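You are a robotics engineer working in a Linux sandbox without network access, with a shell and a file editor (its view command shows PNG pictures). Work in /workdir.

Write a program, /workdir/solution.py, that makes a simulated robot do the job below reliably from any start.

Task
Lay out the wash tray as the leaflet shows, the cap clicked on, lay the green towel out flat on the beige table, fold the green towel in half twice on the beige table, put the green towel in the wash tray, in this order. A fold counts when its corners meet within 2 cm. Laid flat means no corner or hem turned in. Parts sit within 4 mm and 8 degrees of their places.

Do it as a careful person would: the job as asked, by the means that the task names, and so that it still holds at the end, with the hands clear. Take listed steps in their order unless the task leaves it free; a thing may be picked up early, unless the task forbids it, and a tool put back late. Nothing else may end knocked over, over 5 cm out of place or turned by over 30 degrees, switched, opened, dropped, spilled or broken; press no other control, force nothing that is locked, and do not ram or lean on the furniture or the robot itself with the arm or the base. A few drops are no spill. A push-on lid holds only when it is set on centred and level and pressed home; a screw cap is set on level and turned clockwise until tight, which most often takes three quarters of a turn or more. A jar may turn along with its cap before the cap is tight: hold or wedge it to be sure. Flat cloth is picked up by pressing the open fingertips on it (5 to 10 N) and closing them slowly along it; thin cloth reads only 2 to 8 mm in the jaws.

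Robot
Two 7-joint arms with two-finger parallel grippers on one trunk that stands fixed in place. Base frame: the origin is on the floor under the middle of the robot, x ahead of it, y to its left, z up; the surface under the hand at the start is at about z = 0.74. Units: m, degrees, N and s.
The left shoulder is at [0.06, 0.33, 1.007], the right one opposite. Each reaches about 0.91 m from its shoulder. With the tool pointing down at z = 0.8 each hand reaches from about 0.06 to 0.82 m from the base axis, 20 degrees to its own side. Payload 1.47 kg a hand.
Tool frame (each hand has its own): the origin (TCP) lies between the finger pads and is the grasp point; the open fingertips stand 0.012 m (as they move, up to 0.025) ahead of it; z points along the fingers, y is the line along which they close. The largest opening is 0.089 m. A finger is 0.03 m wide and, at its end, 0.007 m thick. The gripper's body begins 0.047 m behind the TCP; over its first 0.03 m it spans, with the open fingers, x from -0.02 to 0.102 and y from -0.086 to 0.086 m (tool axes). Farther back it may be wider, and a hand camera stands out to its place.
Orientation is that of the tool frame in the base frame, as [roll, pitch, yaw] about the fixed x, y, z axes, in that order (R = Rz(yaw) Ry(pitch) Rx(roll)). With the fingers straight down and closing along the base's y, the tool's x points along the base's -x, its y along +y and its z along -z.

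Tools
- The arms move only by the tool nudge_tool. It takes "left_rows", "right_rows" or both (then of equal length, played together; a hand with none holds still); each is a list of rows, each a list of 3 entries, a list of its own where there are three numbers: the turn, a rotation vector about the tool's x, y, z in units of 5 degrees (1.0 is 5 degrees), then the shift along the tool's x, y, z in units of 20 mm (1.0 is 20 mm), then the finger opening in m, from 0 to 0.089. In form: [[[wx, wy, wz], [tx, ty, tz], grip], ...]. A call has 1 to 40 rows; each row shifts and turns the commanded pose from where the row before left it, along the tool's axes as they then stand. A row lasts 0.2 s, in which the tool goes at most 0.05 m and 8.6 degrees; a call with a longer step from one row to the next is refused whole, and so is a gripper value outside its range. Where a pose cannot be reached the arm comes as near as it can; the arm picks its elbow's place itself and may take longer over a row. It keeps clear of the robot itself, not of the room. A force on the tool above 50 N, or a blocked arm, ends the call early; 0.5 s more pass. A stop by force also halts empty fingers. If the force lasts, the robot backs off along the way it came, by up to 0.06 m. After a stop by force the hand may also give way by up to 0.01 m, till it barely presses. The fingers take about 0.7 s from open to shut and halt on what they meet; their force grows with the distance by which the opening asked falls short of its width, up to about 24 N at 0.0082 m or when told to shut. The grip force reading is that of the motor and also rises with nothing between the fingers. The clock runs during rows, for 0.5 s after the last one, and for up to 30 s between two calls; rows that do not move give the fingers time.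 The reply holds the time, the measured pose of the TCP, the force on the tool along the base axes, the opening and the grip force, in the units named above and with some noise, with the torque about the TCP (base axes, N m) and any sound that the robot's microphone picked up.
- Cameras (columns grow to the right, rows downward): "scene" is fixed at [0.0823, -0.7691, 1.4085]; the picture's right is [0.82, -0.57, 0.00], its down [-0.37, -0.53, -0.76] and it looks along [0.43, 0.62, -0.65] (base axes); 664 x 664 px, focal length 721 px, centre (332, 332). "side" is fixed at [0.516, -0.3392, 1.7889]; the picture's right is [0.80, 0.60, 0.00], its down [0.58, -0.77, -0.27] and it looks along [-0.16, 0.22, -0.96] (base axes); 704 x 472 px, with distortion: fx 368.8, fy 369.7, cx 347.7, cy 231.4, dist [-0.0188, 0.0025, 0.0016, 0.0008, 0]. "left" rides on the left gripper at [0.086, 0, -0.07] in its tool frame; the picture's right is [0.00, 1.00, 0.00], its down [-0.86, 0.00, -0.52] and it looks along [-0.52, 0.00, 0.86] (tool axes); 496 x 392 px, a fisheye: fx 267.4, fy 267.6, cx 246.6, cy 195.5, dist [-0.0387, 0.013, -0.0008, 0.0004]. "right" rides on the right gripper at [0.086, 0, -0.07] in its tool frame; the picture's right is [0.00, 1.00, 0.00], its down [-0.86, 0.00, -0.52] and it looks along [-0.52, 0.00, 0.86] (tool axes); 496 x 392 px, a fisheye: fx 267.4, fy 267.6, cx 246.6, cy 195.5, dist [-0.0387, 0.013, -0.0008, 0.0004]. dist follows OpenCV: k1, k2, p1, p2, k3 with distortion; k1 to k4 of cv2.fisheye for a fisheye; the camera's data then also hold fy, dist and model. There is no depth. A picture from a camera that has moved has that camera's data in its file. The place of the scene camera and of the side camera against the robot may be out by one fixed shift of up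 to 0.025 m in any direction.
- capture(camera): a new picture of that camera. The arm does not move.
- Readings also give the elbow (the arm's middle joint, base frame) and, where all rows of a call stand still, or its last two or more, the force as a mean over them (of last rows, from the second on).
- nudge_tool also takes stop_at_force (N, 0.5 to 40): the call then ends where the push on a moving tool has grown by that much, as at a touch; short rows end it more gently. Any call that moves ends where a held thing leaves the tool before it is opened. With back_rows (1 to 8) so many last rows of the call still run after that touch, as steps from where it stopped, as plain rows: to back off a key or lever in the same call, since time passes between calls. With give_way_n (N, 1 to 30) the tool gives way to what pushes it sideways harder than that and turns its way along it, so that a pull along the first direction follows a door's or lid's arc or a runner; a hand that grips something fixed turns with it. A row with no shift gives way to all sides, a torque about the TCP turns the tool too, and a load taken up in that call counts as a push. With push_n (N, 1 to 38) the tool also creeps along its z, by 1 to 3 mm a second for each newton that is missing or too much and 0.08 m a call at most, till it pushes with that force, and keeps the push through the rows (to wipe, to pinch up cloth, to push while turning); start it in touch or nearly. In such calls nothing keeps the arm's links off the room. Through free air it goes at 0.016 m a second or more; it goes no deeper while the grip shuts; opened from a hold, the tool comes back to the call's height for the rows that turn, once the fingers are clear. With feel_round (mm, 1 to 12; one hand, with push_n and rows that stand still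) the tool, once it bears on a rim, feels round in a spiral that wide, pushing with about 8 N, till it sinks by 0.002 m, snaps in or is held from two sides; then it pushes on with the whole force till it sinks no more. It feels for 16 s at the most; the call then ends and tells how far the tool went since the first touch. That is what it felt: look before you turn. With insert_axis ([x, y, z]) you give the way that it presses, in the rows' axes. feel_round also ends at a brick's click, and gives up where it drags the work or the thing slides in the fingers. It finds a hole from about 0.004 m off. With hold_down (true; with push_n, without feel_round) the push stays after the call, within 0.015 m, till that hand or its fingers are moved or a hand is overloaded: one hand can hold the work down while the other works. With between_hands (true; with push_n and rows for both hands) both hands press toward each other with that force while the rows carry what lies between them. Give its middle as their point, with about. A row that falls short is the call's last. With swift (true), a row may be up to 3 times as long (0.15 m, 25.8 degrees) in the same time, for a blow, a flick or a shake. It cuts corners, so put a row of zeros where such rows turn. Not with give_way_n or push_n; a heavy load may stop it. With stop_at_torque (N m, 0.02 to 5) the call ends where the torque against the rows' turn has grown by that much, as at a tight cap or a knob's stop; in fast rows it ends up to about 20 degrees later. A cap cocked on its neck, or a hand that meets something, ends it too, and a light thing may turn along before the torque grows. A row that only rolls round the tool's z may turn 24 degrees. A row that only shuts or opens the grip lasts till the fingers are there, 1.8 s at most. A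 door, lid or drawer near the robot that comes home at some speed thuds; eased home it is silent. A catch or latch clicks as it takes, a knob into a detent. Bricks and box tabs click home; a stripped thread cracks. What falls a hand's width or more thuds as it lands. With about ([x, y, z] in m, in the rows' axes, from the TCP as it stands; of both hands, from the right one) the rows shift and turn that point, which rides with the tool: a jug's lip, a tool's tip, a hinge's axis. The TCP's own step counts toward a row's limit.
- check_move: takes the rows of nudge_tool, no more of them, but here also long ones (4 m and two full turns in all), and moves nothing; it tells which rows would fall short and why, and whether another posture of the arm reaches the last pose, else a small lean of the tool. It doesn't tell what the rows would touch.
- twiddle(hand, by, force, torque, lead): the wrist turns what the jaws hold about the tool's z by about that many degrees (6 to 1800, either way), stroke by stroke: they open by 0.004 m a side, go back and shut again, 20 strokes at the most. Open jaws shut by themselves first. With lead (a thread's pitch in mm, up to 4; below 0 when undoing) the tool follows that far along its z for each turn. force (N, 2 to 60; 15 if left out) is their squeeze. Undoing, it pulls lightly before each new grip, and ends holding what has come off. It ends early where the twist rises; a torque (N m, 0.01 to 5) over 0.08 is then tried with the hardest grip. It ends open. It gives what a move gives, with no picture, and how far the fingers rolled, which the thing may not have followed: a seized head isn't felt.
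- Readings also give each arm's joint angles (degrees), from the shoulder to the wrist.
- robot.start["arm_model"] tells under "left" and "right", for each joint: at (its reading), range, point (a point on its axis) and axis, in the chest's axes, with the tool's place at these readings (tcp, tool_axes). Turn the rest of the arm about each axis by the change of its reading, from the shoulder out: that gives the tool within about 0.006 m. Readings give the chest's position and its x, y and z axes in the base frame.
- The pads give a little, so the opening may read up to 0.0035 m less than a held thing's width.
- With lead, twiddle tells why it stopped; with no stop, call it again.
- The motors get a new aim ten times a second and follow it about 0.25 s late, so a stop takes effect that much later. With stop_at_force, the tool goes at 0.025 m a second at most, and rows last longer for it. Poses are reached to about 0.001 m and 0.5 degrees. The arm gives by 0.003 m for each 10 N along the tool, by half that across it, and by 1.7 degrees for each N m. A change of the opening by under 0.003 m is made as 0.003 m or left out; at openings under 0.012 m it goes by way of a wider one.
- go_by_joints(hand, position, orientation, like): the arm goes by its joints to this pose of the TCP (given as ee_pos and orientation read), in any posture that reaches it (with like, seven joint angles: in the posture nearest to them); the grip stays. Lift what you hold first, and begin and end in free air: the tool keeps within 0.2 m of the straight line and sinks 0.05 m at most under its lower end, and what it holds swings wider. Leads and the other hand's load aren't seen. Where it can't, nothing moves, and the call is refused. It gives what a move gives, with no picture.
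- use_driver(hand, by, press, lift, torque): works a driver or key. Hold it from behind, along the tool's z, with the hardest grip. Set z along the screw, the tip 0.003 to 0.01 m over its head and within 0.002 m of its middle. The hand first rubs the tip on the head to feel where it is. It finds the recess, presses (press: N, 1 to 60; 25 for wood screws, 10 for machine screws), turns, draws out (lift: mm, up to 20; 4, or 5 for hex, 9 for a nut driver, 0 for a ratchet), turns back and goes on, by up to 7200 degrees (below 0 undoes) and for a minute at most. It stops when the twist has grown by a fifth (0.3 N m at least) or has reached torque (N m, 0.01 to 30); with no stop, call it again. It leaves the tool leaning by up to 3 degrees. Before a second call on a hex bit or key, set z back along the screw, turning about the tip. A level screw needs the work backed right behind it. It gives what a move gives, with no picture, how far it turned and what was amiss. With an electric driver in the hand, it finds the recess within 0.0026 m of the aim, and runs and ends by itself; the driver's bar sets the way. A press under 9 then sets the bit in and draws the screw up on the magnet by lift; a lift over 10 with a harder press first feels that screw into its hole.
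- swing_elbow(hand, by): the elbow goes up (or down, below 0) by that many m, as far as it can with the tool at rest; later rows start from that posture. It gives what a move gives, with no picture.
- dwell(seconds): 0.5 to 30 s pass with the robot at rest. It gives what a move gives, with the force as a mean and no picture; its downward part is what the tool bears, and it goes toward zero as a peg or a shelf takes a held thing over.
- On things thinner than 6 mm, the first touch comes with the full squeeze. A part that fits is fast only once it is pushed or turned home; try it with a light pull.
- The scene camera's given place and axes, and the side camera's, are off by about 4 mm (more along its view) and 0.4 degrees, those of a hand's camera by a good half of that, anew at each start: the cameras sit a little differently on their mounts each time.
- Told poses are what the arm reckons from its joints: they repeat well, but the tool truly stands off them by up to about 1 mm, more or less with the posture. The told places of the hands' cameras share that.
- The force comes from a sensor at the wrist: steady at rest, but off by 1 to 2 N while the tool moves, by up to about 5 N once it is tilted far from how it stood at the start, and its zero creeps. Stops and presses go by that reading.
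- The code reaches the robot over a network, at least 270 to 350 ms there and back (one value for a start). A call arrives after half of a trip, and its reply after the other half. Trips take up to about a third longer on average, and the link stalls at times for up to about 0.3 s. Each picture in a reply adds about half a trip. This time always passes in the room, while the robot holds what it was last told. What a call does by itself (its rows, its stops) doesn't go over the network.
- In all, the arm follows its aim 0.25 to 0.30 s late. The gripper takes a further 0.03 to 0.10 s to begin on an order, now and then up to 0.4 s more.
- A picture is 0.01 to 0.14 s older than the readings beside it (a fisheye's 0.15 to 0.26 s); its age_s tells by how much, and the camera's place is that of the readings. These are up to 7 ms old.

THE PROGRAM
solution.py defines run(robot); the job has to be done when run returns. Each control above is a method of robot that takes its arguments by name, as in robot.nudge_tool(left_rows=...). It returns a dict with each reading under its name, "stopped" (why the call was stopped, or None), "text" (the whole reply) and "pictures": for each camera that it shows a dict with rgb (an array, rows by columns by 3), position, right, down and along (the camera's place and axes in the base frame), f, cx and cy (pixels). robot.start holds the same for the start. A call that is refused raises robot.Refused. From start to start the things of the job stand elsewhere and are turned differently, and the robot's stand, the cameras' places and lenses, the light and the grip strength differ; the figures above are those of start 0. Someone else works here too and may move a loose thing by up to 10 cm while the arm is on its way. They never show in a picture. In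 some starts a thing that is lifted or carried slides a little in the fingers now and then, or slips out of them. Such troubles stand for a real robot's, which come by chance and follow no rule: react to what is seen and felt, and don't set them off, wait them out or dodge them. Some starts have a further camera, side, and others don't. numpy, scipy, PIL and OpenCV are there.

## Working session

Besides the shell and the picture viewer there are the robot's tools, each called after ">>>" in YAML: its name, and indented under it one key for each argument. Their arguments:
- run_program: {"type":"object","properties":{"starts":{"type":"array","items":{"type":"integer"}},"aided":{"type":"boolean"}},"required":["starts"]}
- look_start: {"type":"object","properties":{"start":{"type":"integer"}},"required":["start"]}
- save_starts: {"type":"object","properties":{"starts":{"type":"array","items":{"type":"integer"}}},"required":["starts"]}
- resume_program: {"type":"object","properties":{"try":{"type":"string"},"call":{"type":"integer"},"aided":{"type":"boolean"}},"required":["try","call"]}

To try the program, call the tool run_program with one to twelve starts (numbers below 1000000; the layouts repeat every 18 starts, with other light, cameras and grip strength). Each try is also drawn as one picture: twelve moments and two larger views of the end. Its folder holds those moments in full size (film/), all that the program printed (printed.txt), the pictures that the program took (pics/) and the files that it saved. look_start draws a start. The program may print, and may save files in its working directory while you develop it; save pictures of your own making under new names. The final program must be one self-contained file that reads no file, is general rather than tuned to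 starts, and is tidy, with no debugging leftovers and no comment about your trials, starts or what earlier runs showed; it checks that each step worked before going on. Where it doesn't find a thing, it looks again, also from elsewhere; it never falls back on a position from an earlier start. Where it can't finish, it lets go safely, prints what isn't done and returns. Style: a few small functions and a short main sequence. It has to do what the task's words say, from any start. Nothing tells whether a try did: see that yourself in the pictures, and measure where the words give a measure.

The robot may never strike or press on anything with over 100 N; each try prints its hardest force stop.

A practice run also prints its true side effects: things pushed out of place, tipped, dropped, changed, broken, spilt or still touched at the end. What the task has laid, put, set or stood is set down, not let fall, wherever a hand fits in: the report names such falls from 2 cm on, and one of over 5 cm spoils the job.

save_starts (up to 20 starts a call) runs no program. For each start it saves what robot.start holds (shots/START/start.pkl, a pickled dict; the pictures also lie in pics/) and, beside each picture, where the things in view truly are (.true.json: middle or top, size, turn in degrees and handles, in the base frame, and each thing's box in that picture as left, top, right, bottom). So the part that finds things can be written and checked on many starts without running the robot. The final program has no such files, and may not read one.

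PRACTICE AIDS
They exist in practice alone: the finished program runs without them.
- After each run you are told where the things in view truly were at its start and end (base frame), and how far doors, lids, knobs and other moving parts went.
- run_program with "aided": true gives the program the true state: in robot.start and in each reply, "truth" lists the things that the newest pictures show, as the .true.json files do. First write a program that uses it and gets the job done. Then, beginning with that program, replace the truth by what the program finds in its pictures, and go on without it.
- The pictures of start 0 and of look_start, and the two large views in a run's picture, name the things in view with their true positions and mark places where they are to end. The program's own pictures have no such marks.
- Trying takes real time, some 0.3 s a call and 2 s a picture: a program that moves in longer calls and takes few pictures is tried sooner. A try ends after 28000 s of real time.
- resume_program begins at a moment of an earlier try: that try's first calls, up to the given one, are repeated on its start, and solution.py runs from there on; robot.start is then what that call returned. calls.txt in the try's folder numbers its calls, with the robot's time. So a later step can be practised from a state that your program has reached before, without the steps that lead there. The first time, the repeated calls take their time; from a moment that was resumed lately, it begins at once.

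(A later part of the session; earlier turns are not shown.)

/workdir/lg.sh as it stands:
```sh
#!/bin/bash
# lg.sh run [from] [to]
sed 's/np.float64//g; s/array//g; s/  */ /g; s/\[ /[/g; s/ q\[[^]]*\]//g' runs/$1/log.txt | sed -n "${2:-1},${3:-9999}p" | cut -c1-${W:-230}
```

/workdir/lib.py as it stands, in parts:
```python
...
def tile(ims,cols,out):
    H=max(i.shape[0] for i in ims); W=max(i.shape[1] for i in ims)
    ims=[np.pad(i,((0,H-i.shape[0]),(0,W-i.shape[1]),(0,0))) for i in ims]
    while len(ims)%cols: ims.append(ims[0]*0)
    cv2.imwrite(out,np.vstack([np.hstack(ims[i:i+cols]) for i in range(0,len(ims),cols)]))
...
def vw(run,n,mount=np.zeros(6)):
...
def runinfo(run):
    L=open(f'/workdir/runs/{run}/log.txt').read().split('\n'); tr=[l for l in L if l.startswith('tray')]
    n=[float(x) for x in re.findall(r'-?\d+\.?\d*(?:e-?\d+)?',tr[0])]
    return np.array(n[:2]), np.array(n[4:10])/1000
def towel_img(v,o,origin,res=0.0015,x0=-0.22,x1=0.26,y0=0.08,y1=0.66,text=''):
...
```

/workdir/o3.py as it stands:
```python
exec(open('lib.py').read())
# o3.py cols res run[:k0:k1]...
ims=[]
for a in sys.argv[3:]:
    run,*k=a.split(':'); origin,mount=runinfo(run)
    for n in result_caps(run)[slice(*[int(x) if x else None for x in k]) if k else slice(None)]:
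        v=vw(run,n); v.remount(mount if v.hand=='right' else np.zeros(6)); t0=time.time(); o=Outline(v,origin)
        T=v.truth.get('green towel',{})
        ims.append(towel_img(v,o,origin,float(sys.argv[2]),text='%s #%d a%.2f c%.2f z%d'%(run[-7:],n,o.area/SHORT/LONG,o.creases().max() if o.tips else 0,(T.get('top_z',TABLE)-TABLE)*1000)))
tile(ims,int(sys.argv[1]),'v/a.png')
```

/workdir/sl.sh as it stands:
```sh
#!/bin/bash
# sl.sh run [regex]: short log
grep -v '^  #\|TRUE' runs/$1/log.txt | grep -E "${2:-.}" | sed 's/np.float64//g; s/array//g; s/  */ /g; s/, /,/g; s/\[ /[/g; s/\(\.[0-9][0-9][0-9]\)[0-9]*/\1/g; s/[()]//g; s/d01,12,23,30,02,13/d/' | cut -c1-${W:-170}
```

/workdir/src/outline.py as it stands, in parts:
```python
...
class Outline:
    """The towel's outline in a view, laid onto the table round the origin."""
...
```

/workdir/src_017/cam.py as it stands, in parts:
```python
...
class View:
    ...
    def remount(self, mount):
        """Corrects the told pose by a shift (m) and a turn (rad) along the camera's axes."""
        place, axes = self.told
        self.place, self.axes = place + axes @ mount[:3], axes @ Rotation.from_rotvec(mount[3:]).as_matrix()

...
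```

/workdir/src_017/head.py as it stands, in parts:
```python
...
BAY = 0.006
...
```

View /workdir/v/a.png

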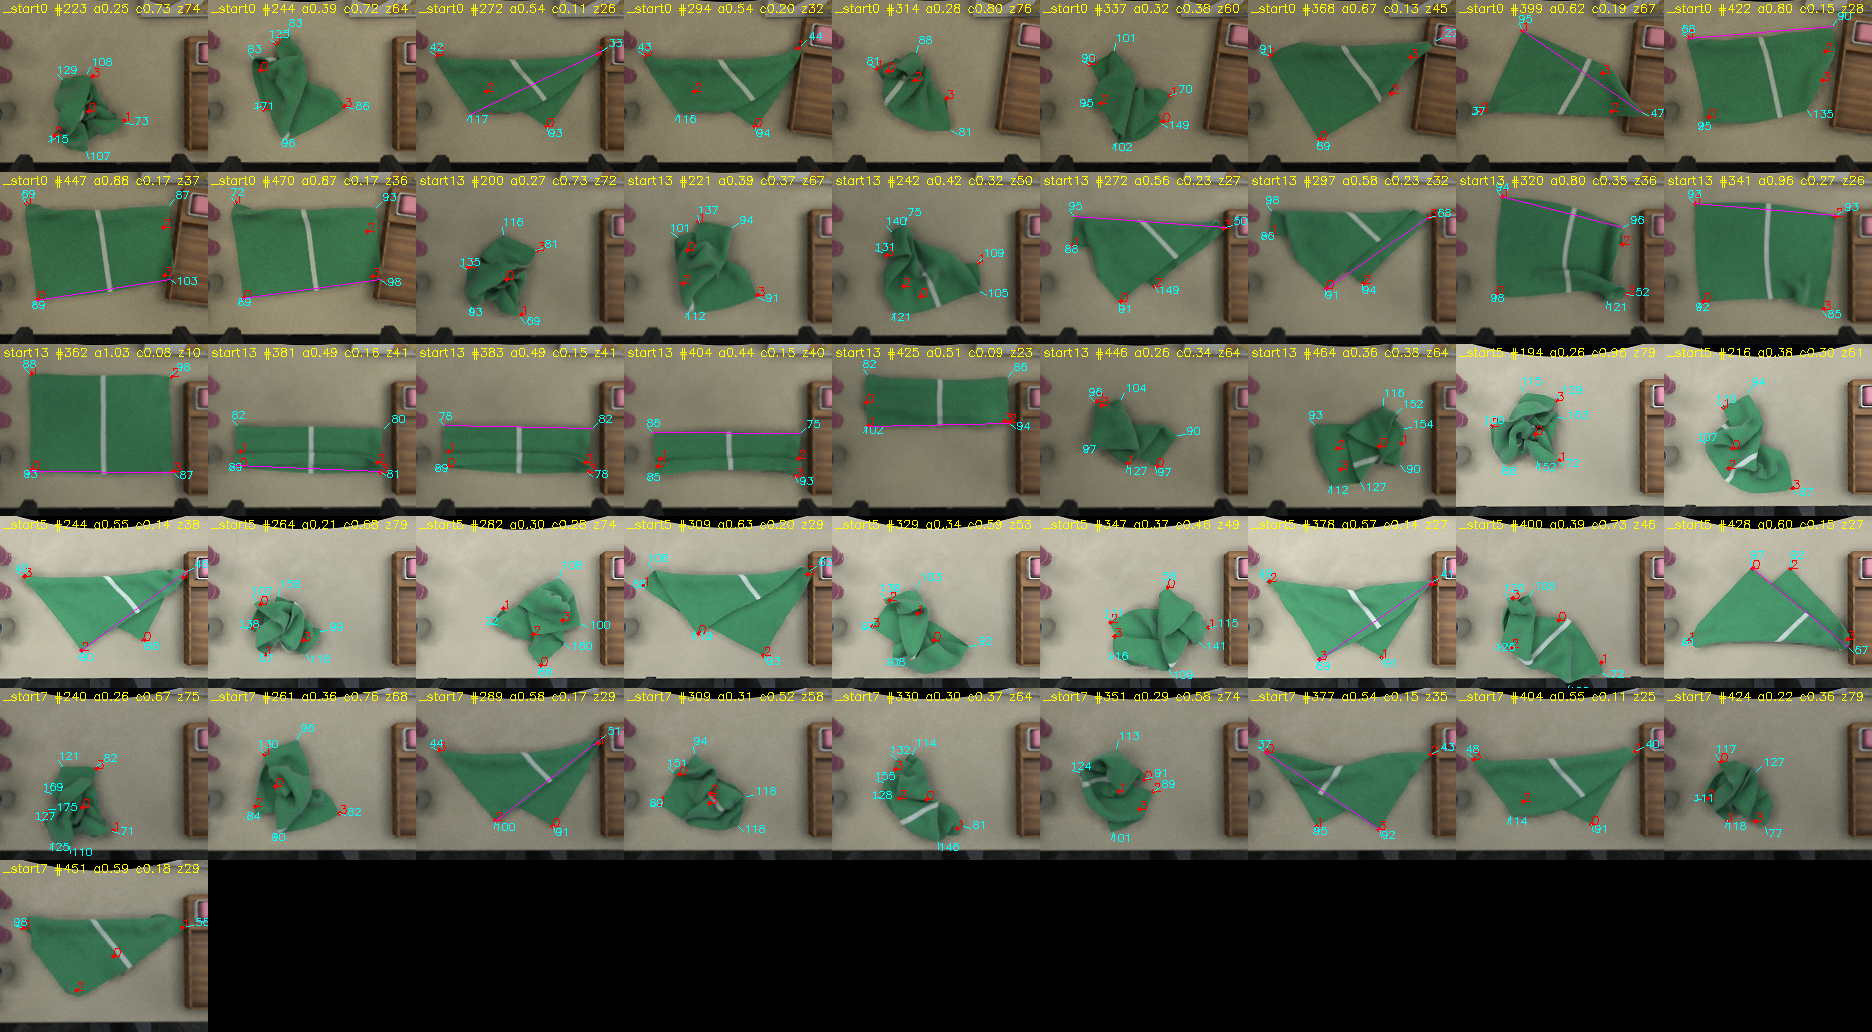

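```bash
cd /workdir; grep -n 'STOP' runs/018_start0/log.txt | grep -v stop_at_force | sed 's/np.float64//g' | cut -c1-330; grep -n 'TRUE wash tray' runs/018_start0/log.txt | head; for s in 0 13; do echo == $s; W=125 ./sl.sh 018_start$s '^(lay_by|lay |open_out|tail|fold|stow|span|pinch weak|pinch [a-z]* [0-9.]* 0.000)|RESULT' | sed 's/RESULT see real \([0-9]*\) .* z .* \([0-9]* [0-9.]*\)$/\nSEE \1 \2/' | awk '{printf "%s | ", $0} /^$/{print ""} END{print ""}' | cut -c1-260; done
```

```text
636:  #361 848.8 (17.3) nudge  l [0.4949, 0.1795, 0.7733] F[2.0, -1.0, 2.8] g2.8/25 q[28, 20, -4, 125, -15, 40, -18] r [0.5029, -0.2016, 0.7959] F[-1.1, 2.2, 6.8] g3.9/17 q[48, 16, -31, 130, 15, 35, -84] STOP stops so far: 1, the hardest at 53 N stopped in row 12 (right hand): the force on the tool passed its limit at 53 N (the 
703:  #393 948.7 (11.5) nudge  l [0.3564, 0.1795, 0.8705] F[1.5, -0.8, 0.9] g52.1/0 q[34, -13, 0, 147, -13, 53, -47] r [0.3726, -0.2084, 0.8663] F[0.0, 0.5, -0.4] g50.7/0 q[23, -17, -2, 152, 0, 44, -68] STOP stops so far: 1, the hardest at 53 N stopped in row 4 (right hand): the held thing left the tool; the commanded pose is no
767:  #416 1001.0 (8.2) nudge  l [0.5451, 0.1774, 0.8511] F[1.0, -0.6, 0.6] g45.6/0 q[26, 18, -5, 112, -12, 54, -60] r [0.511, -0.2126, 0.8365] F[0.3, 0.7, -0.3] g39.2/0 q[23, 10, -9, 127, 2, 41, -89] STOP stops so far: 1, the hardest at 53 N stopped in row 3 (right hand): the held thing left the tool; the commanded pose is now 
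454:     TRUE wash tray [0.401, -0.383, 0.754] -91.0 0
470:     TRUE wash tray [0.415, -0.365, 0.754] -94.0 0
474:     TRUE wash tray [0.415, -0.364, 0.754] -94.0 0
488:     TRUE wash tray [0.427, -0.349, 0.754] -98.0 0
492:     TRUE wash tray [0.427, -0.35, 0.754] -98.0 0
702:     TRUE wash tray [0.424, -0.352, 0.754] -97.0 0
709:     TRUE wash tray [0.425, -0.354, 0.754] -96.0 0
758:     TRUE wash tray [0.448, -0.346, 0.754] -100.0 0
766:     TRUE wash tray [0.44, -0.351, 0.754] -100.0 0
774:     TRUE wash tray [0.435, -0.355, 0.754] -98.0 0
== 0
 | 
SEE 759 75 0.23 | open_out left [-0.082 0.314] 73.639 0,-93.917 | tail [-0.045,0.278],85.229,-101.270,1,0.286 |  | 
SEE 999 64 0.37 | open_out left [-0.038 0.278] 87.018 0,-99.434 | tail [-0.032,0.206],87.881,-81.303,1,0.358 | span 0.459 | lay 1 0.39 |  | 
SEE 1256 26 0.51 | lay_by [[0.116,0.142],[-0.056,0.503]] [104.813,-1.0,115.640] | pinch weak 0.002 8.9 |  | 
SEE 1401 32 0.52 | open_out left [-0.093 0.295] 92.840 0,-170.393 | tail [-0.066,0.324],82.634,-88.664,1,0.239 |  | 
SEE 1576 77 0.26 | open_out left [-0.100 0.329] 84.303 0,-128.537 | pinch weak 0.005 7.6 | tail [-0.006,0.298],66.743,-76.608,1,0.272 |  | 
SEE 1777 60 0.3 | open_out left [-0.007 0.296] 70.408 35,-35.571 | pinch weak 0.005 6.8 | tail [-0.181,0.280],87.622,-133.747,1,0.306 | span 0.424 | lay 1 0.39 |  | 
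SEE 2055 45 0.64 | open_out left [-0.127 0.464] 88.045 0,165.049 | pinch weak 0.006 8.9 | tail [-0.022,0.228 ],109.524,-88.481,-1,0.338 | span 0.417 | lay -1 0.39 |  | 
SEE 2466 67 0.57 | lay_by [[-0.054,0.140],[0.173,0.474]] [113.598,1.0,55.643] | span 0.401 | lay 1.0 0.39 |  | 
SEE 2661 28 0.75 | lay_by [[0.181,0.190],[0.154,0.593]] [37.727,1.0,93.830] | pinch weak 0.006 8.9 | pinch weak 0.006 8.7 | span 0.355 | lay 1.0 0.350 |  | 
SEE 2956 37 0.83 | lay_by [[0.165,0.187],[0.171,0.585]] [30.894,1.0,89.105] | pinch weak 0.005 9.3 | span 0.349 | lay 1.0 0.344 |  | 
SEE 3209 36 0.83 | lay_by [[-0.036,0.183 ],[-0.091,0.560]] [8.311,-1.0,98.311] | pinch weak 0.003 2.8 | pinch weak 0.006 5.1 | span 0.377 | lay -1.0 0.372 | 
== 13
 | 
SEE 661 73 0.25 | open_out left [-0.141 0.370] 66.570 0,-141.080 | tail [-0.088,0.288],89.101,-114.325,1,0.276 |  | 
SEE 903 67 0.37 | open_out left [-0.089 0.292] 90.949 0,-115.545 | tail [-0.072 ,0.250],109.114,-124.754,1,0.313 |  | 
SEE 1100 50 0.39 | open_out left [-0.073 0.247] 102.431 0,-126.342 | pinch weak 0.007 10.3 | tail [0.037,0.314],71.600,-62.555,1,0.270 | span 0.375 | lay 1 0.370 |  | 
SEE 1434 27 0.54 | lay_by [[0.107 ,0.144],[0.130,0.563]] [66.900,1.0,86.829] | span 0.407 | lay 1.0 0.39 |  | 
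SEE 1645 32 0.55 | lay_by [[0.130,0.156 ],[-0.064 ,0.445]] [33.901,-1.0,123.901] | pinch weak 0.006 7.0 | span 0.323 | lay -1.0 0.318 |  | 
SEE 1818 36 0.77 | lay_by [[-0.080,0.184],[-0.084,0.550]] [0.618,-1.0,90.618] | span 0.348 | lay -1.0 0.343 |  | 
SEE 1960 26 0.93 | lay_by [[0.136,0.181],[0.170,0.574]] [19.878,1.0,85.121] | span 0.353 | lay 1.0 0.348 |  | 
SEE 2097 10 0.99 | fold {'right': 0,-90.402,'left': 15.0,89.597} |  | 
SEE 2239 41 0.46 |  | 
SEE 2242 41 0.46 | lay_by [[-0.097,0.181],[-0.08 ,0.583]] [2.432,-1.0,87.567] | span 0.354 | lay -1.0 0.349 |  | 
SEE 2456 40 0.41 | lay_by [[0.007,0.166],[0.009,0.577]] [0.259,1.0,89.740] | span 0.374 | lay 1.0 0.369 |  | 
SEE 2665 23 0.49 | open_out left [0.040 0.166] 91.472 4.834,-131.159 | tail [0.000,0.288],85.461,-81.389,1,0.283 |  | 
SEE 2891 64 0.24 | open_out right [0.002 0.280] 91.640 0,-81.360 | tail [0.037 ,0.461],91.516,45.379,-1,0.296 |  | 
SEE 3133 64 0.33 | open_out left [0.034 0.472 ] 95.832 0,45.803 | tail [-0.078 ,0.314],95.075,-113.044,1,0.249 | 
```

```bash
cd /workdir; cat > tl.sh <<'E'
#!/bin/bash
for r in "$@"; do echo == $r; W=400 ./sl.sh $r '^(lay_by|lay |open_out|tail|fold|stow|span|IN BAY|The job|Trace|pinch [a-z]* [0-9.]* 0.000)|RESULT' | sed 's/RESULT [a-z]* real \([0-9]*\) .* z .* \([0-9]* [0-9.]*\)$/@\1 \2/; s/open_out/oo/; s/\([0-9][0-9]\)\.[0-9]*/\1/g; s/0\.\([0-9]\)/.\1/g' | awk '{printf "%s | ", $0} END{print ""}' | tr '@' '\n' | cut -c1-${W:-240}; done
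E
chmod +x tl.sh; ./tl.sh 018_start5 018_start7 018_start1 018_start10; python3 o3.py 9 0.0028 018_start1 018_start10
```

```text
== 018_start5

679 80 .24 | oo left [-.065 .377 ] 72 0,-124 | tail [-.144,.297],87,-123,1,.271 | 
890 61 .37 | oo left [-.142 .302] 87 0,-128 | tail [-.016,.250],73,-61,1,.323 | span .423 | lay 1 .39 | 
1171 38 .53 | lay_by [[.105,.138],[-.113,.435]] [] | oo left [-.083 .260] 87 0,-163 | tail [-.032 ,.360],98,-63,-1,.213 | 
1386 80 .19 | oo right [-.061 .346 ] 98 0,-83 | tail [-.037,.441],70,98,1,.264 | 
1598 75 .29 | oo left [-.040 .445] 73 0,99 | tail [-.05 ,.282],74,-105,1,.284 | span .395 | lay 1 .39 | 
1858 29 .59 | oo left [-.125 .27 ] 93 0,-162 | tail [-.102,.282],91,-78,-1,.281 | 
2038 53 .31 | oo right [-.105 .278] 92 0,-78 | tail [-.035,.465],112,66,1,.287 | 
2229 49 .35 | oo left [-.036 .465] 110 0,63 | tail [-.053 ,.244],86,-96,1,.322 | span .458 | lay 1 .39 | 
2635 27 .56 | lay_by [[.077,.144],[-.139,.462]] [] | oo left [-.139 .462] 89 0,163 | tail [-.181,.256],75,-115,-1,.319 | 
2862 46 .35 | oo left [-.177 .250] 71 0,-116 | tail [-.086,.236],97,-71,-1,.327 | span .415 | lay -1 .39 | 
3204 27 .57 | lay_by [[-.106,.145],[.113,.416]] [98,1.0,50] | span .318 | lay 1.0 .313 | The job is not finished: dev time limit. | 
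== 018_start7

868 76 .25 | oo left [-.141 .346] 68 0,-108 | tail [-.088,.288],84,-100,1,.275 | 
1089 68 .33 | oo left [-.093 .292] 84 0,-107 | tail [-.139,.210],88,-117,1,.356 | span .443 | lay 1 .39 | 
1369 29 .55 | lay_by [[.113,.143],[-.113,.438]] [] | oo left [-.127 .276 ] 91 0,-164 | tail [-.123,.332],111,-121,1,.233 | 
1563 58 .29 | oo left [-.127 .342] 116 0,-137 | tail [-.154,.310],92,-141,1,.260 | 
1743 64 .28 | oo left [-.149 .301] 96 0,-119 | tail [-.037,.344],85,-59,1,.227 | 
1929 75 .27 | oo right [-.031 .345] 90 0,-63 | tail [-.111,.517],87,102,-1,.333 | span .458 | lay 1 .39 | 
2167 35 .52 | lay_by [[-.133,.29 ],[.081,.610]] [] | oo left [-.133 .29 ] 92 0,-166 | tail [-.045,.194],55,-85,1,.372 | span .458 | lay 1 .39 | 
2481 25 .52 | lay_by [[.079,.152],[-.102,.500]] [] | oo left [-.119 .28 ] 94 0,-163 | tail [-.044,.364],126,-67,-1,.205 | 
2712 80 .2 | oo left [-.125 .376 ] 75 0,-162 | tail [-.042,.248],84,-79,1,.320 | span .420 | lay 1 .39 | 
3040 29 .56 | oo right [.076 .138] 58 62,-86 | tail [-.042,.513],89,70,1,.334 | span .459 | lay -1 .39 | The job is not finished: dev time limit. | 
== 018_start1

798 76 .25 | oo left [-.111 .336] 74 0,-103 | tail [-.100,.284],90,-108,1,.280 | 
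1044 58 .35 | oo left [-.099 .276] 89 0,-104 | tail [-.009,.265],85,-54,1,.305 | 
1263 53 .31 | oo left [-.010 .262] 86 35,-20 | tail [-.171,.288],85,-145,1,.292 | span .380 | lay 1 .375 | 
1555 44 .5 | lay_by [[.137 ,.189],[.119,.577]] [37,1.0,92] | span .385 | lay 1.0 .380 | 
1715 37 .55 | lay_by [[.122,.136 ],[-.077,.448]] [98,-1.0,122] | span .372 | lay -1.0 .367 | 
1880 25 .83 | lay_by [[.095,.142],[.158,.534]] [24,1.0,80] | span .354 | lay 1.0 .349 | 
2046 14 .99 | fold {'right': 0,-95,'left': 0,84} | 
2209 22 .51 | fold {'left': 54,-181} | 
2342 41 .28 | stow 0,-181 | 
2457 46 .27 | IN BAY True | 
== 018_start10

798 85 .21 | oo left [-.087 .346] 71 0,-113 | tail [-.113,.280],86,-109,1,.284 | 
1028 65 .35 | oo left [-.115 .281] 87 0,-109 | tail [-.028,.198],59,-76,1,.371 | span .458 | lay 1 .39 | 
1298 31 .57 | lay_by [[.091 ,.156],[-.129,.460]] [70,-1.0,125] | span .349 | lay -1.0 .344 | 
1552 8 .98 | fold {'right': 0,-90,'left': 15,89} | 
1710 20 .5 | fold {'left': 53,-176} | 
1795 45 .26 | stow 0,-176 | 
1879 49 .26 | IN BAY True | 
```

View /workdir/v/a.png

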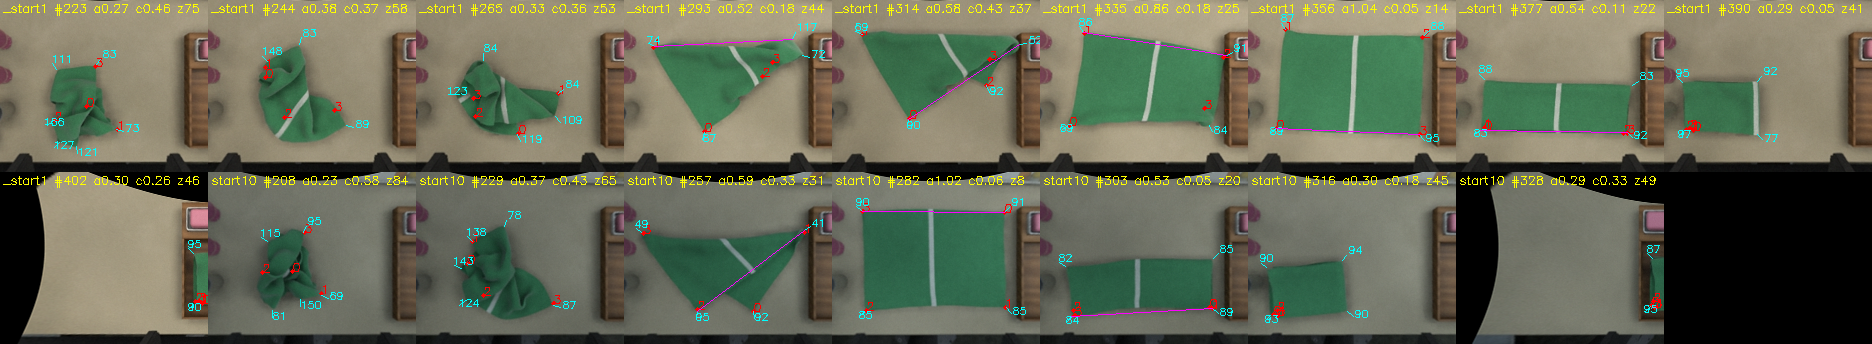

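```bash
cd /workdir; for s in 1 10 13; do echo == $s; W=190 ./sl.sh 018_start$s | awk '/^fold/{f=1} f' | grep -v SEEN | awk '!s[$0]++' | head -$((s==13?9:24)); done
```

```text
== 1
fold {'right': 0,-95.662,'left': 0,84.337}
pinch weak 0.006 10.7
pinch right 0.046 0.004 28.1 0.029
pinch left 0.046 0.004 28.6 0.027
 PINCHED [[-102,582,4],[131,559,8],[110,178,6],[-124,184,3]] top 22 {'l': [129,540,28],'r': [112,193,29]}
ends [0.06,0.06]
RESULT see real 2209 [[-112,581],[-106,583],[-123,194],[-121,183]] z [3,19,8,3] d [17,389,12,398,387,400] 22 0.51
corners 1 -2 [[0.140,0.134],[0.41 ,0.415],0.541] [87,3,87,6,88,8,82,6]
fold {'left': 54.477,-181.626}
pinch left 0.052 0.008 13.2 0.029
 PINCHED [[-113,573,3],[-107,576,19],[-115,198,29],[-102,188,3]] top 41 {'l': [-57,216,30]}
ends [0.06]
RESULT see real 2342 [[-115,579],[-112,583],[-110,598],[-109,591]] z [3,9,13,30] d [7,15,18,30,22,22] 41 0.28
corners 2 -1 [[0.137,0.154],[0.212 ,0.209],0.289] [97,0,92,3,77,6,91,4]
stow 0,-181.937
pinch right 0.072 0.017 22.0 0.035
 PINCHED [[-112,584,3],[-109,588,9],[-107,603,13],[-106,596,30]] top 51 {'r': [-51,454,35]}
RESULT bay real 2457 [[-117,94],[-115,98],[-112,115],[-111,105]] z [9,15,18,36] d [7,17,20,29,23,22] 46 0.27
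corners 2 2 [[0.136,0.148],[0.208,0.199 ],0.270] [92,4,94,3,77,5,86,4]
in bay -0.118 0.027 -0.091 0.118
IN BAY True
END real 2466
== 10
fold {'right': 0,-90.492,'left': 15.0,89.507}
pinch weak 0.005 10.5
pinch right 0.046 0.005 10.6 0.028
pinch left 0.046 0.004 27.8 0.029
 PINCHED [[103,181,7],[-122,177,8],[-124,569,4],[121,567,3]] top 20 {'l': [105,548,29],'r': [103,198,28]}
ends [0.06,0.06]
RESULT see real 1710 [[-122,186],[-125,179],[-131,568],[-146,565]] z [18,6,3,3] d [14,389,15,380,382,386] 20 0.5
corners 1 3 [[0.137,0.141],[0.398 ,0.409],0.527] [87,5,79,7,86,2,86,5]
fold {'left': 53.112,-176.924}
pinch left 0.052 0.007 24.6 0.030
 PINCHED [[-121,209,38],[-107,188,3],[-130,565,3],[-145,562,3]] top 38 {'l': [-67,217,30]}
ends [0.06]
RESULT see real 1795 [[-142,591],[-146,576],[-130,580],[-146,578]] z [15,19,3,3] d [16,22,16,18,20,16] 45 0.26
corners 2 6 [[0.133,0.142],[0.214,0.215],0.296] [94,8,92,6,92,4,92,4]
stow 0,-176.013
pinch right 0.072 0.017 21.7 0.034
 PINCHED [[-141,596,15],[-144,581,20],[-130,585,3],[-145,583,3]] top 45 {'r': [-67,447,34]}
RESULT bay real 1879 [[-117,114],[-124,101],[-106,110],[-122,107]] z [22,24,9,11] d [14,25,16,13,17,14] 49 0.26
corners 2 1 [[0.134 ,0.142],[0.198,0.195],0.269] [92,8,92,5,88,5,89,5]
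in bay -0.128 0.020 -0.084 0.117
IN BAY True
END real 1885
== 13
fold {'right': 0,-90.402,'left': 15.0,89.597}
pinch right 0.046 0.004 27.8 0.028
pinch left 0.046 0.004 28.0 0.028
 PINCHED [[-83,573,7],[154,566,3],[129,180,2],[-97,179,3]] top 19 {'l': [137,551,28],'r': [130,208,29]}
ends [0.06,0.06]
RESULT see real 2239 [[-81,574],[-41,570],[-71,187],[-98,178]] z [7,29,41,3] d [45,384,47,396,388,396] 41 0.46
corners 1 -1 [[0.112,0.118],[0.404,0.406],0.491] [87,7,79,8,86,7,80,7]
corners 0 -1 [[0.112,0.118],[0.404,0.406],0.491] [87,7,79,8,86,7,80,7]
RESULT see real 2242 [[-81,574],[-41,570],[-71,187],[-98,178]] z [7,29,41,3] d [45,384,47,396,388,396] 41 0.46
```

```bash
cd /workdir; for s in 13 1 10; do n=$(grep -n '^fold' runs/018_start$s/log.txt | head -1 | cut -d: -f1); W=200 ./lg.sh 018_start$s $((n-5)) $((n+27)) | grep -v 'go_by\|^corners\|^pinch' | cut -c1-$((s==13?200:150)) | head -$((s==13?30:3)); done; cat > t12.py <<'E'
exec(open('lib.py').read())
ims=[]
for a in sys.argv[1:]:
    run,n=a.split(':'); origin,mount=runinfo(run); v=vw(run,int(n)); v.remount(mount)
    im=towel_img(v,None,origin,0.0008,-0.18,0.2,0.14,0.62,text=a); ims.append(np.clip(im*1.4,0,255).astype(np.uint8))
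tile(ims,3,'v/c.png')
E
python3 t12.py 018_start13:381 018_start1:377 018_start10:303
```

```text
 #362 capture right real 2097 took 1.7
RESULT see real 2097 [[-91, 570], [179, 572], [170, 181], [-96, 175]] z [7, 5, 6, 3] d01,12,23,30,02,13 [270, 391, 266, 395, 468, 482] 10 0.99
 SEEN area 1.03 crease 0.06 [([-98, 177], 88, 2), ([171, 187], 96, 2), ([178, 580], 87, 4), ([-96, 578], 91, 5)]
fold {'right': (0, (-90.40225551897517)), 'left': (15.0, (89.59774448102483))}
 #364 830.6 (1.8) nudge r [0.5447, -0.1817, 0.8005] F[-0.5, 0.2, 0.3] g45.5/0 
 #365 833.2 (3.9) nudge {'stop_at_force': 5} r [0.5452, -0.1816, 0.7681] F[-1.3, -0.3, 2.3] g45.5/0 STOP
 TRUE towel [[0.305, 0.181, 0.747], [0.575, 0.183, 0.745], [0.566, -0.208, 0.742], [0.3, -0.214, 0.743]] 0.748 0.99 
 #366 835.3 (8.6) nudge {'push_n': 7} r [0.5309, -0.1814, 0.7687] F[1.1, -0.5, 6.2] g8.4/3 
 TRUE towel [[0.305, 0.181, 0.747], [0.575, 0.182, 0.745], [0.534, -0.208, 0.742], [0.302, -0.214, 0.743]] 0.758 0.96 
 #367 836.8 (7.1) nudge r [0.5264, -0.1811, 0.7689] F[0.2, -0.5, 4.2] g4.9/28 
 TRUE towel [[0.305, 0.181, 0.747], [0.578, 0.18, 0.746], [0.526, -0.209, 0.741], [0.302, -0.214, 0.743]] 0.759 0.96 
 TRUE towel [[0.305, 0.181, 0.747], [0.578, 0.18, 0.746], [0.525, -0.209, 0.741], [0.302, -0.214, 0.743]] 0.759 0.96 
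 #369 842.3 (7.3) nudge l [0.5524, 0.1619, 0.8014] F[-0.1, -0.9, 0.4] g45.5/0 
 #370 845.0 (12.8) nudge {'stop_at_force': 5} l [0.5527, 0.1609, 0.7679] F[-0.4, -0.7, 1.9] g45.5/0 STOP
 TRUE towel [[0.306, 0.181, 0.747], [0.578, 0.179, 0.742], [0.525, -0.209, 0.741], [0.302, -0.214, 0.743]] 0.759 0.96 
 #371 847.1 (12.9) nudge {'push_n': 7} l [0.5375, 0.1613, 0.7686] F[1.3, -0.6, 5.9] g8.7/3 
 TRUE towel [[0.313, 0.184, 0.747], [0.553, 0.178, 0.743], [0.525, -0.209, 0.742], [0.299, -0.21, 0.743]] 0.759 0.92 
 #372 849.0 (11.2) nudge l [0.533, 0.1615, 0.7684] F[0.4, -0.5, 4.2] g4.3/28 
 TRUE towel [[0.313, 0.184, 0.747], [0.55, 0.177, 0.743], [0.525, -0.209, 0.742], [0.299, -0.21, 0.743]] 0.759 0.91 
 PINCHED [[-83, 573, 7], [154, 566, 3], [129, 180, 2], [-97, 179, 3]] top 19 {'l': [137, 551, 28], 'r': [130, 208, 29]}
 #373 853.7 (25.0) nudge l [0.3347, 0.1651, 0.7773] F[0.4, -0.9, 2.3] g4.3/27 r [0.3357, -0.1818, 0.7776] F[0.1, 0.5, 2.3] g4.3/28 
 TRUE towel [[0.312, 0.185, 0.748], [0.354, 0.184, 0.752], [0.336, -0.21, 0.75], [0.295, -0.211, 0.743]] 0.768 0.46 
ends [(0.06), (0.06)]
 #374 855.6 (8.3) nudge l [0.3087, 0.1659, 0.7779] F[-0.2, -0.2, 0.0] g59.7/0 r [0.3083, -0.183, 0.7775] F[-0.6, -0.1, 0.3] g60.0/0 
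 TRUE towel [[0.315, 0.185, 0.746], [0.355, 0.184, 0.756], [0.331, -0.209, 0.759], [0.298, -0.211, 0.743]] 0.767 0.46 
 #375 858.7 (9.0) nudge l [0.3095, 0.1657, 0.9776] F[-0.4, -0.1, 0.0] g59.7/0 r [0.3095, -0.1812, 0.9775] F[-0.7, -0.4, 0.1] g60.0/0 
 TRUE towel [[0.315, 0.185, 0.747], [0.355, 0.181, 0.769], [0.325, -0.202, 0.781], [0.298, -0.211, 0.743]] 0.781 0.46 
 #356 capture right real 2047 took 2.1
RESULT see real 2046 [[-108, 581], [168, 556], [148, 173], [-126, 183]] z [4, 3, 14, 3] d01,12,23,30,02,13 [277, 383, 274, 398, 481, 474] 14 0.99
 SEEN area 1.04 crease 0.04 [([-125, 181], 97, 1), ([152, 167], 88, 2), ([170, 557], 87, 2), ([-108, 582], 88, 3)]
 #282 capture right real 1552 took 1.7
RESULT see real 1552 [[144, 180], [-122, 177], [-131, 564], [145, 576]] z [4, 8, 4, 4] d01,12,23,30,02,13 [266, 387, 276, 396, 472, 480] 8 0.98
 SEEN area 1.02 crease 0.06 [([-122, 174], 89, 1), ([146, 177], 87, 4), ([145, 579], 90, 2), ([-134, 570], 86, 4)]
```

View /workdir/v/c.png

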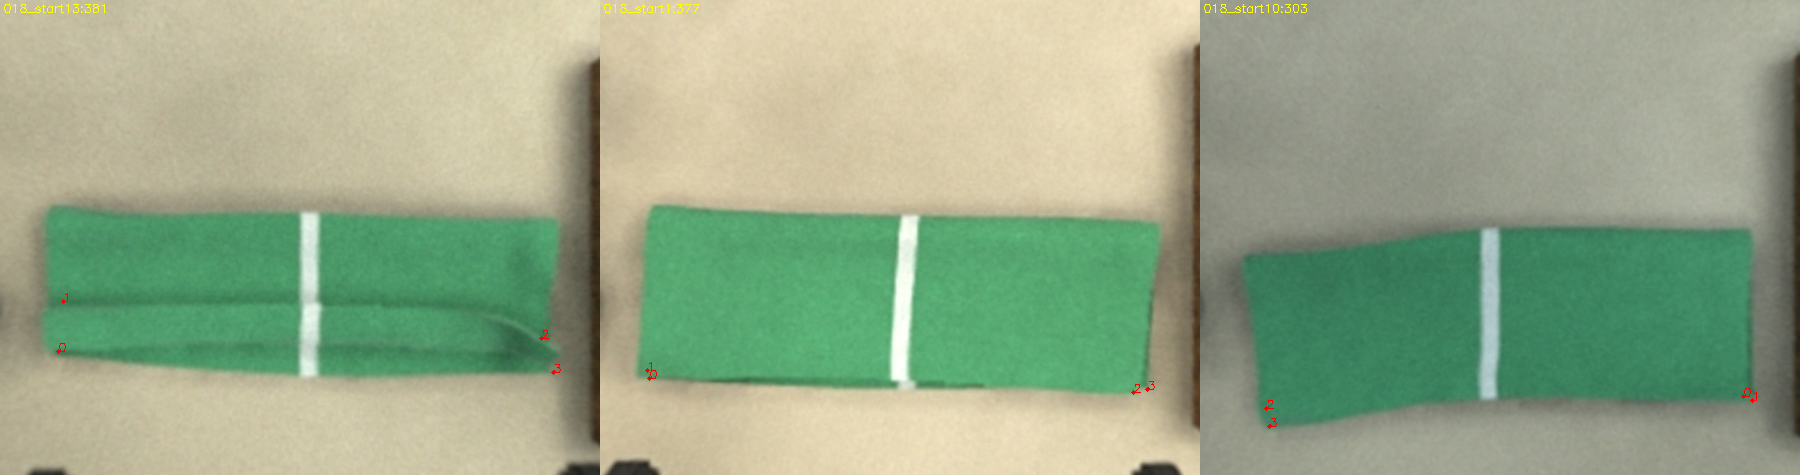

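```bash
cd /workdir; W=150 ./lg.sh 018_start0 440 492 | grep -v 'TRUE towel\|TRUE white\|TRUE pink\|TRUE orange\|TRUE yellow\|SEEN\|corners'; grep '^tray' runs/018_start0/log.txt | tail -2
```

```text
lay_by [([0.1163, 0.1423]), ([-0.0569, 0.5032])] [((104.81354841118223), (-1.0), (115.64091853785278))]
 #273 603.1 (6.1) go_by r [0.4992, -0.2285, 1.0095] F[0.1, 0.5, -0.1] g88.8/0 
 #274 605.1 (2.6) nudge r [0.4976, -0.2278, 0.8003] F[-0.8, 0.3, -0.4] g40.3/0 
 #275 606.8 (3.6) nudge {'stop_at_force': 5} r [0.4989, -0.2272, 0.7913] F[0.4, 0.6, 0.4] g40.3/0 STOP
 #276 608.6 (7.0) nudge {'push_n': 7} r [0.5071, -0.2231, 0.7921] F[-3.2, -2.0, 7.3] g10.1/2 
 TRUE wash tray [0.401, -0.383, 0.754] -91.0 0
 #277 610.2 (7.8) nudge r [0.5088, -0.2208, 0.792] F[0.0, 0.4, -0.3] g0.0/19 
pinch right 0.04 0.0 19.2 0.052000000000000046
 #278 611.8 (5.4) nudge r [0.4931, -0.2202, 0.7995] F[0.2, 0.5, 0.0] g52.1/0 
 #279 613.5 (3.3) nudge {'stop_at_force': 5} r [0.4936, -0.2196, 0.7898] F[-0.2, 0.5, 0.7] g52.4/1 STOP
 #280 616.3 (12.4) nudge {'push_n': 7} r [0.5025, -0.2138, 0.792] F[-1.2, 0.1, 6.1] g8.1/0 
 TRUE wash tray [0.415, -0.365, 0.754] -94.0 0
 #281 617.8 (8.1) nudge r [0.5027, -0.2132, 0.7915] F[-1.0, -0.6, 1.4] g0.0/20 
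 TRUE wash tray [0.415, -0.364, 0.754] -94.0 0
pinch right 0.052 0.0 19.6 0.05149999999999999
 #282 618.8 (5.3) nudge r [0.4875, -0.2109, 0.799] F[0.5, 0.2, -0.3] g67.5/0 
 #283 620.7 (3.3) nudge {'stop_at_force': 5} r [0.4887, -0.2108, 0.7865] F[-0.3, -0.2, 1.1] g68.0/0 STOP
 #284 623.9 (15.9) nudge {'push_n': 7} r [0.4986, -0.204, 0.7918] F[1.0, 1.8, 5.5] g9.2/0 
 TRUE wash tray [0.427, -0.349, 0.754] -98.0 0
 #285 630.0 (27.3) nudge r [0.4989, -0.2035, 0.7921] F[0.3, 2.2, 3.4] g2.0/9 
 TRUE wash tray [0.427, -0.35, 0.754] -98.0 0
tray [ 0.3952 -0.3894  0.      0.0837] 0.8582677165354331
tray [ 0.3951 -0.3898  0.      0.0304] 0.8582677165354331
```

```bash
cd /workdir; cat tails.py; cat > tails2.py <<'E'
exec(open('lib.py').read())
ims=[]
for a in sys.argv[1:]:
    run,*k=a.split(':'); origin,mount=runinfo(run); L=open(f'runs/{run}/log.txt').read().split('\n'); out=[]
    for l in L:
        m=re.match(r'  #(\d+) capture (left|right)',l)
        if m: n=int(m.group(1))
        if l.startswith('tail'): out.append((n,l))
    for n,l in out[:int(k[0]) if k else 99]:
        v=vw(run,n); v.remount(mount if v.hand=='right' else np.zeros(6)); o=Outline(v,origin)
        im=towel_img(v,o,origin,0.0017,-0.22,0.12,0.12,0.6,text='%s #%d d%s'%(run[-7:],n,re.findall(r'\d\.\d\d\d',l)[-1])); ims.append(np.clip(im*1.3,0,255).astype(np.uint8))
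tile(ims,6,'v/b.png')
E
python3 tails2.py 018_start0:2 018_start1:2 018_start5:2 018_start7:2 018_start10:2 018_start13:2
```

```text
exec(open('lib.py').read())
ims=[]
for run in sys.argv[2:]:
    origin,mount=runinfo(run); L=open(f'runs/{run}/log.txt').read().split('\n')
    for l in L:
        m=re.match(r'  #(\d+) capture (left|right)',l)
        if m: n=int(m.group(1))
        if l.startswith('tail'):
            v=vw(run,n); v.remount(mount if v.hand=='right' else np.zeros(6)); o=Outline(v,origin)
            ims.append(towel_img(v,o,origin,0.002,text='%s #%d'%(run[-7:],n)))
tile(ims,int(sys.argv[1]),'v/b.png')
```

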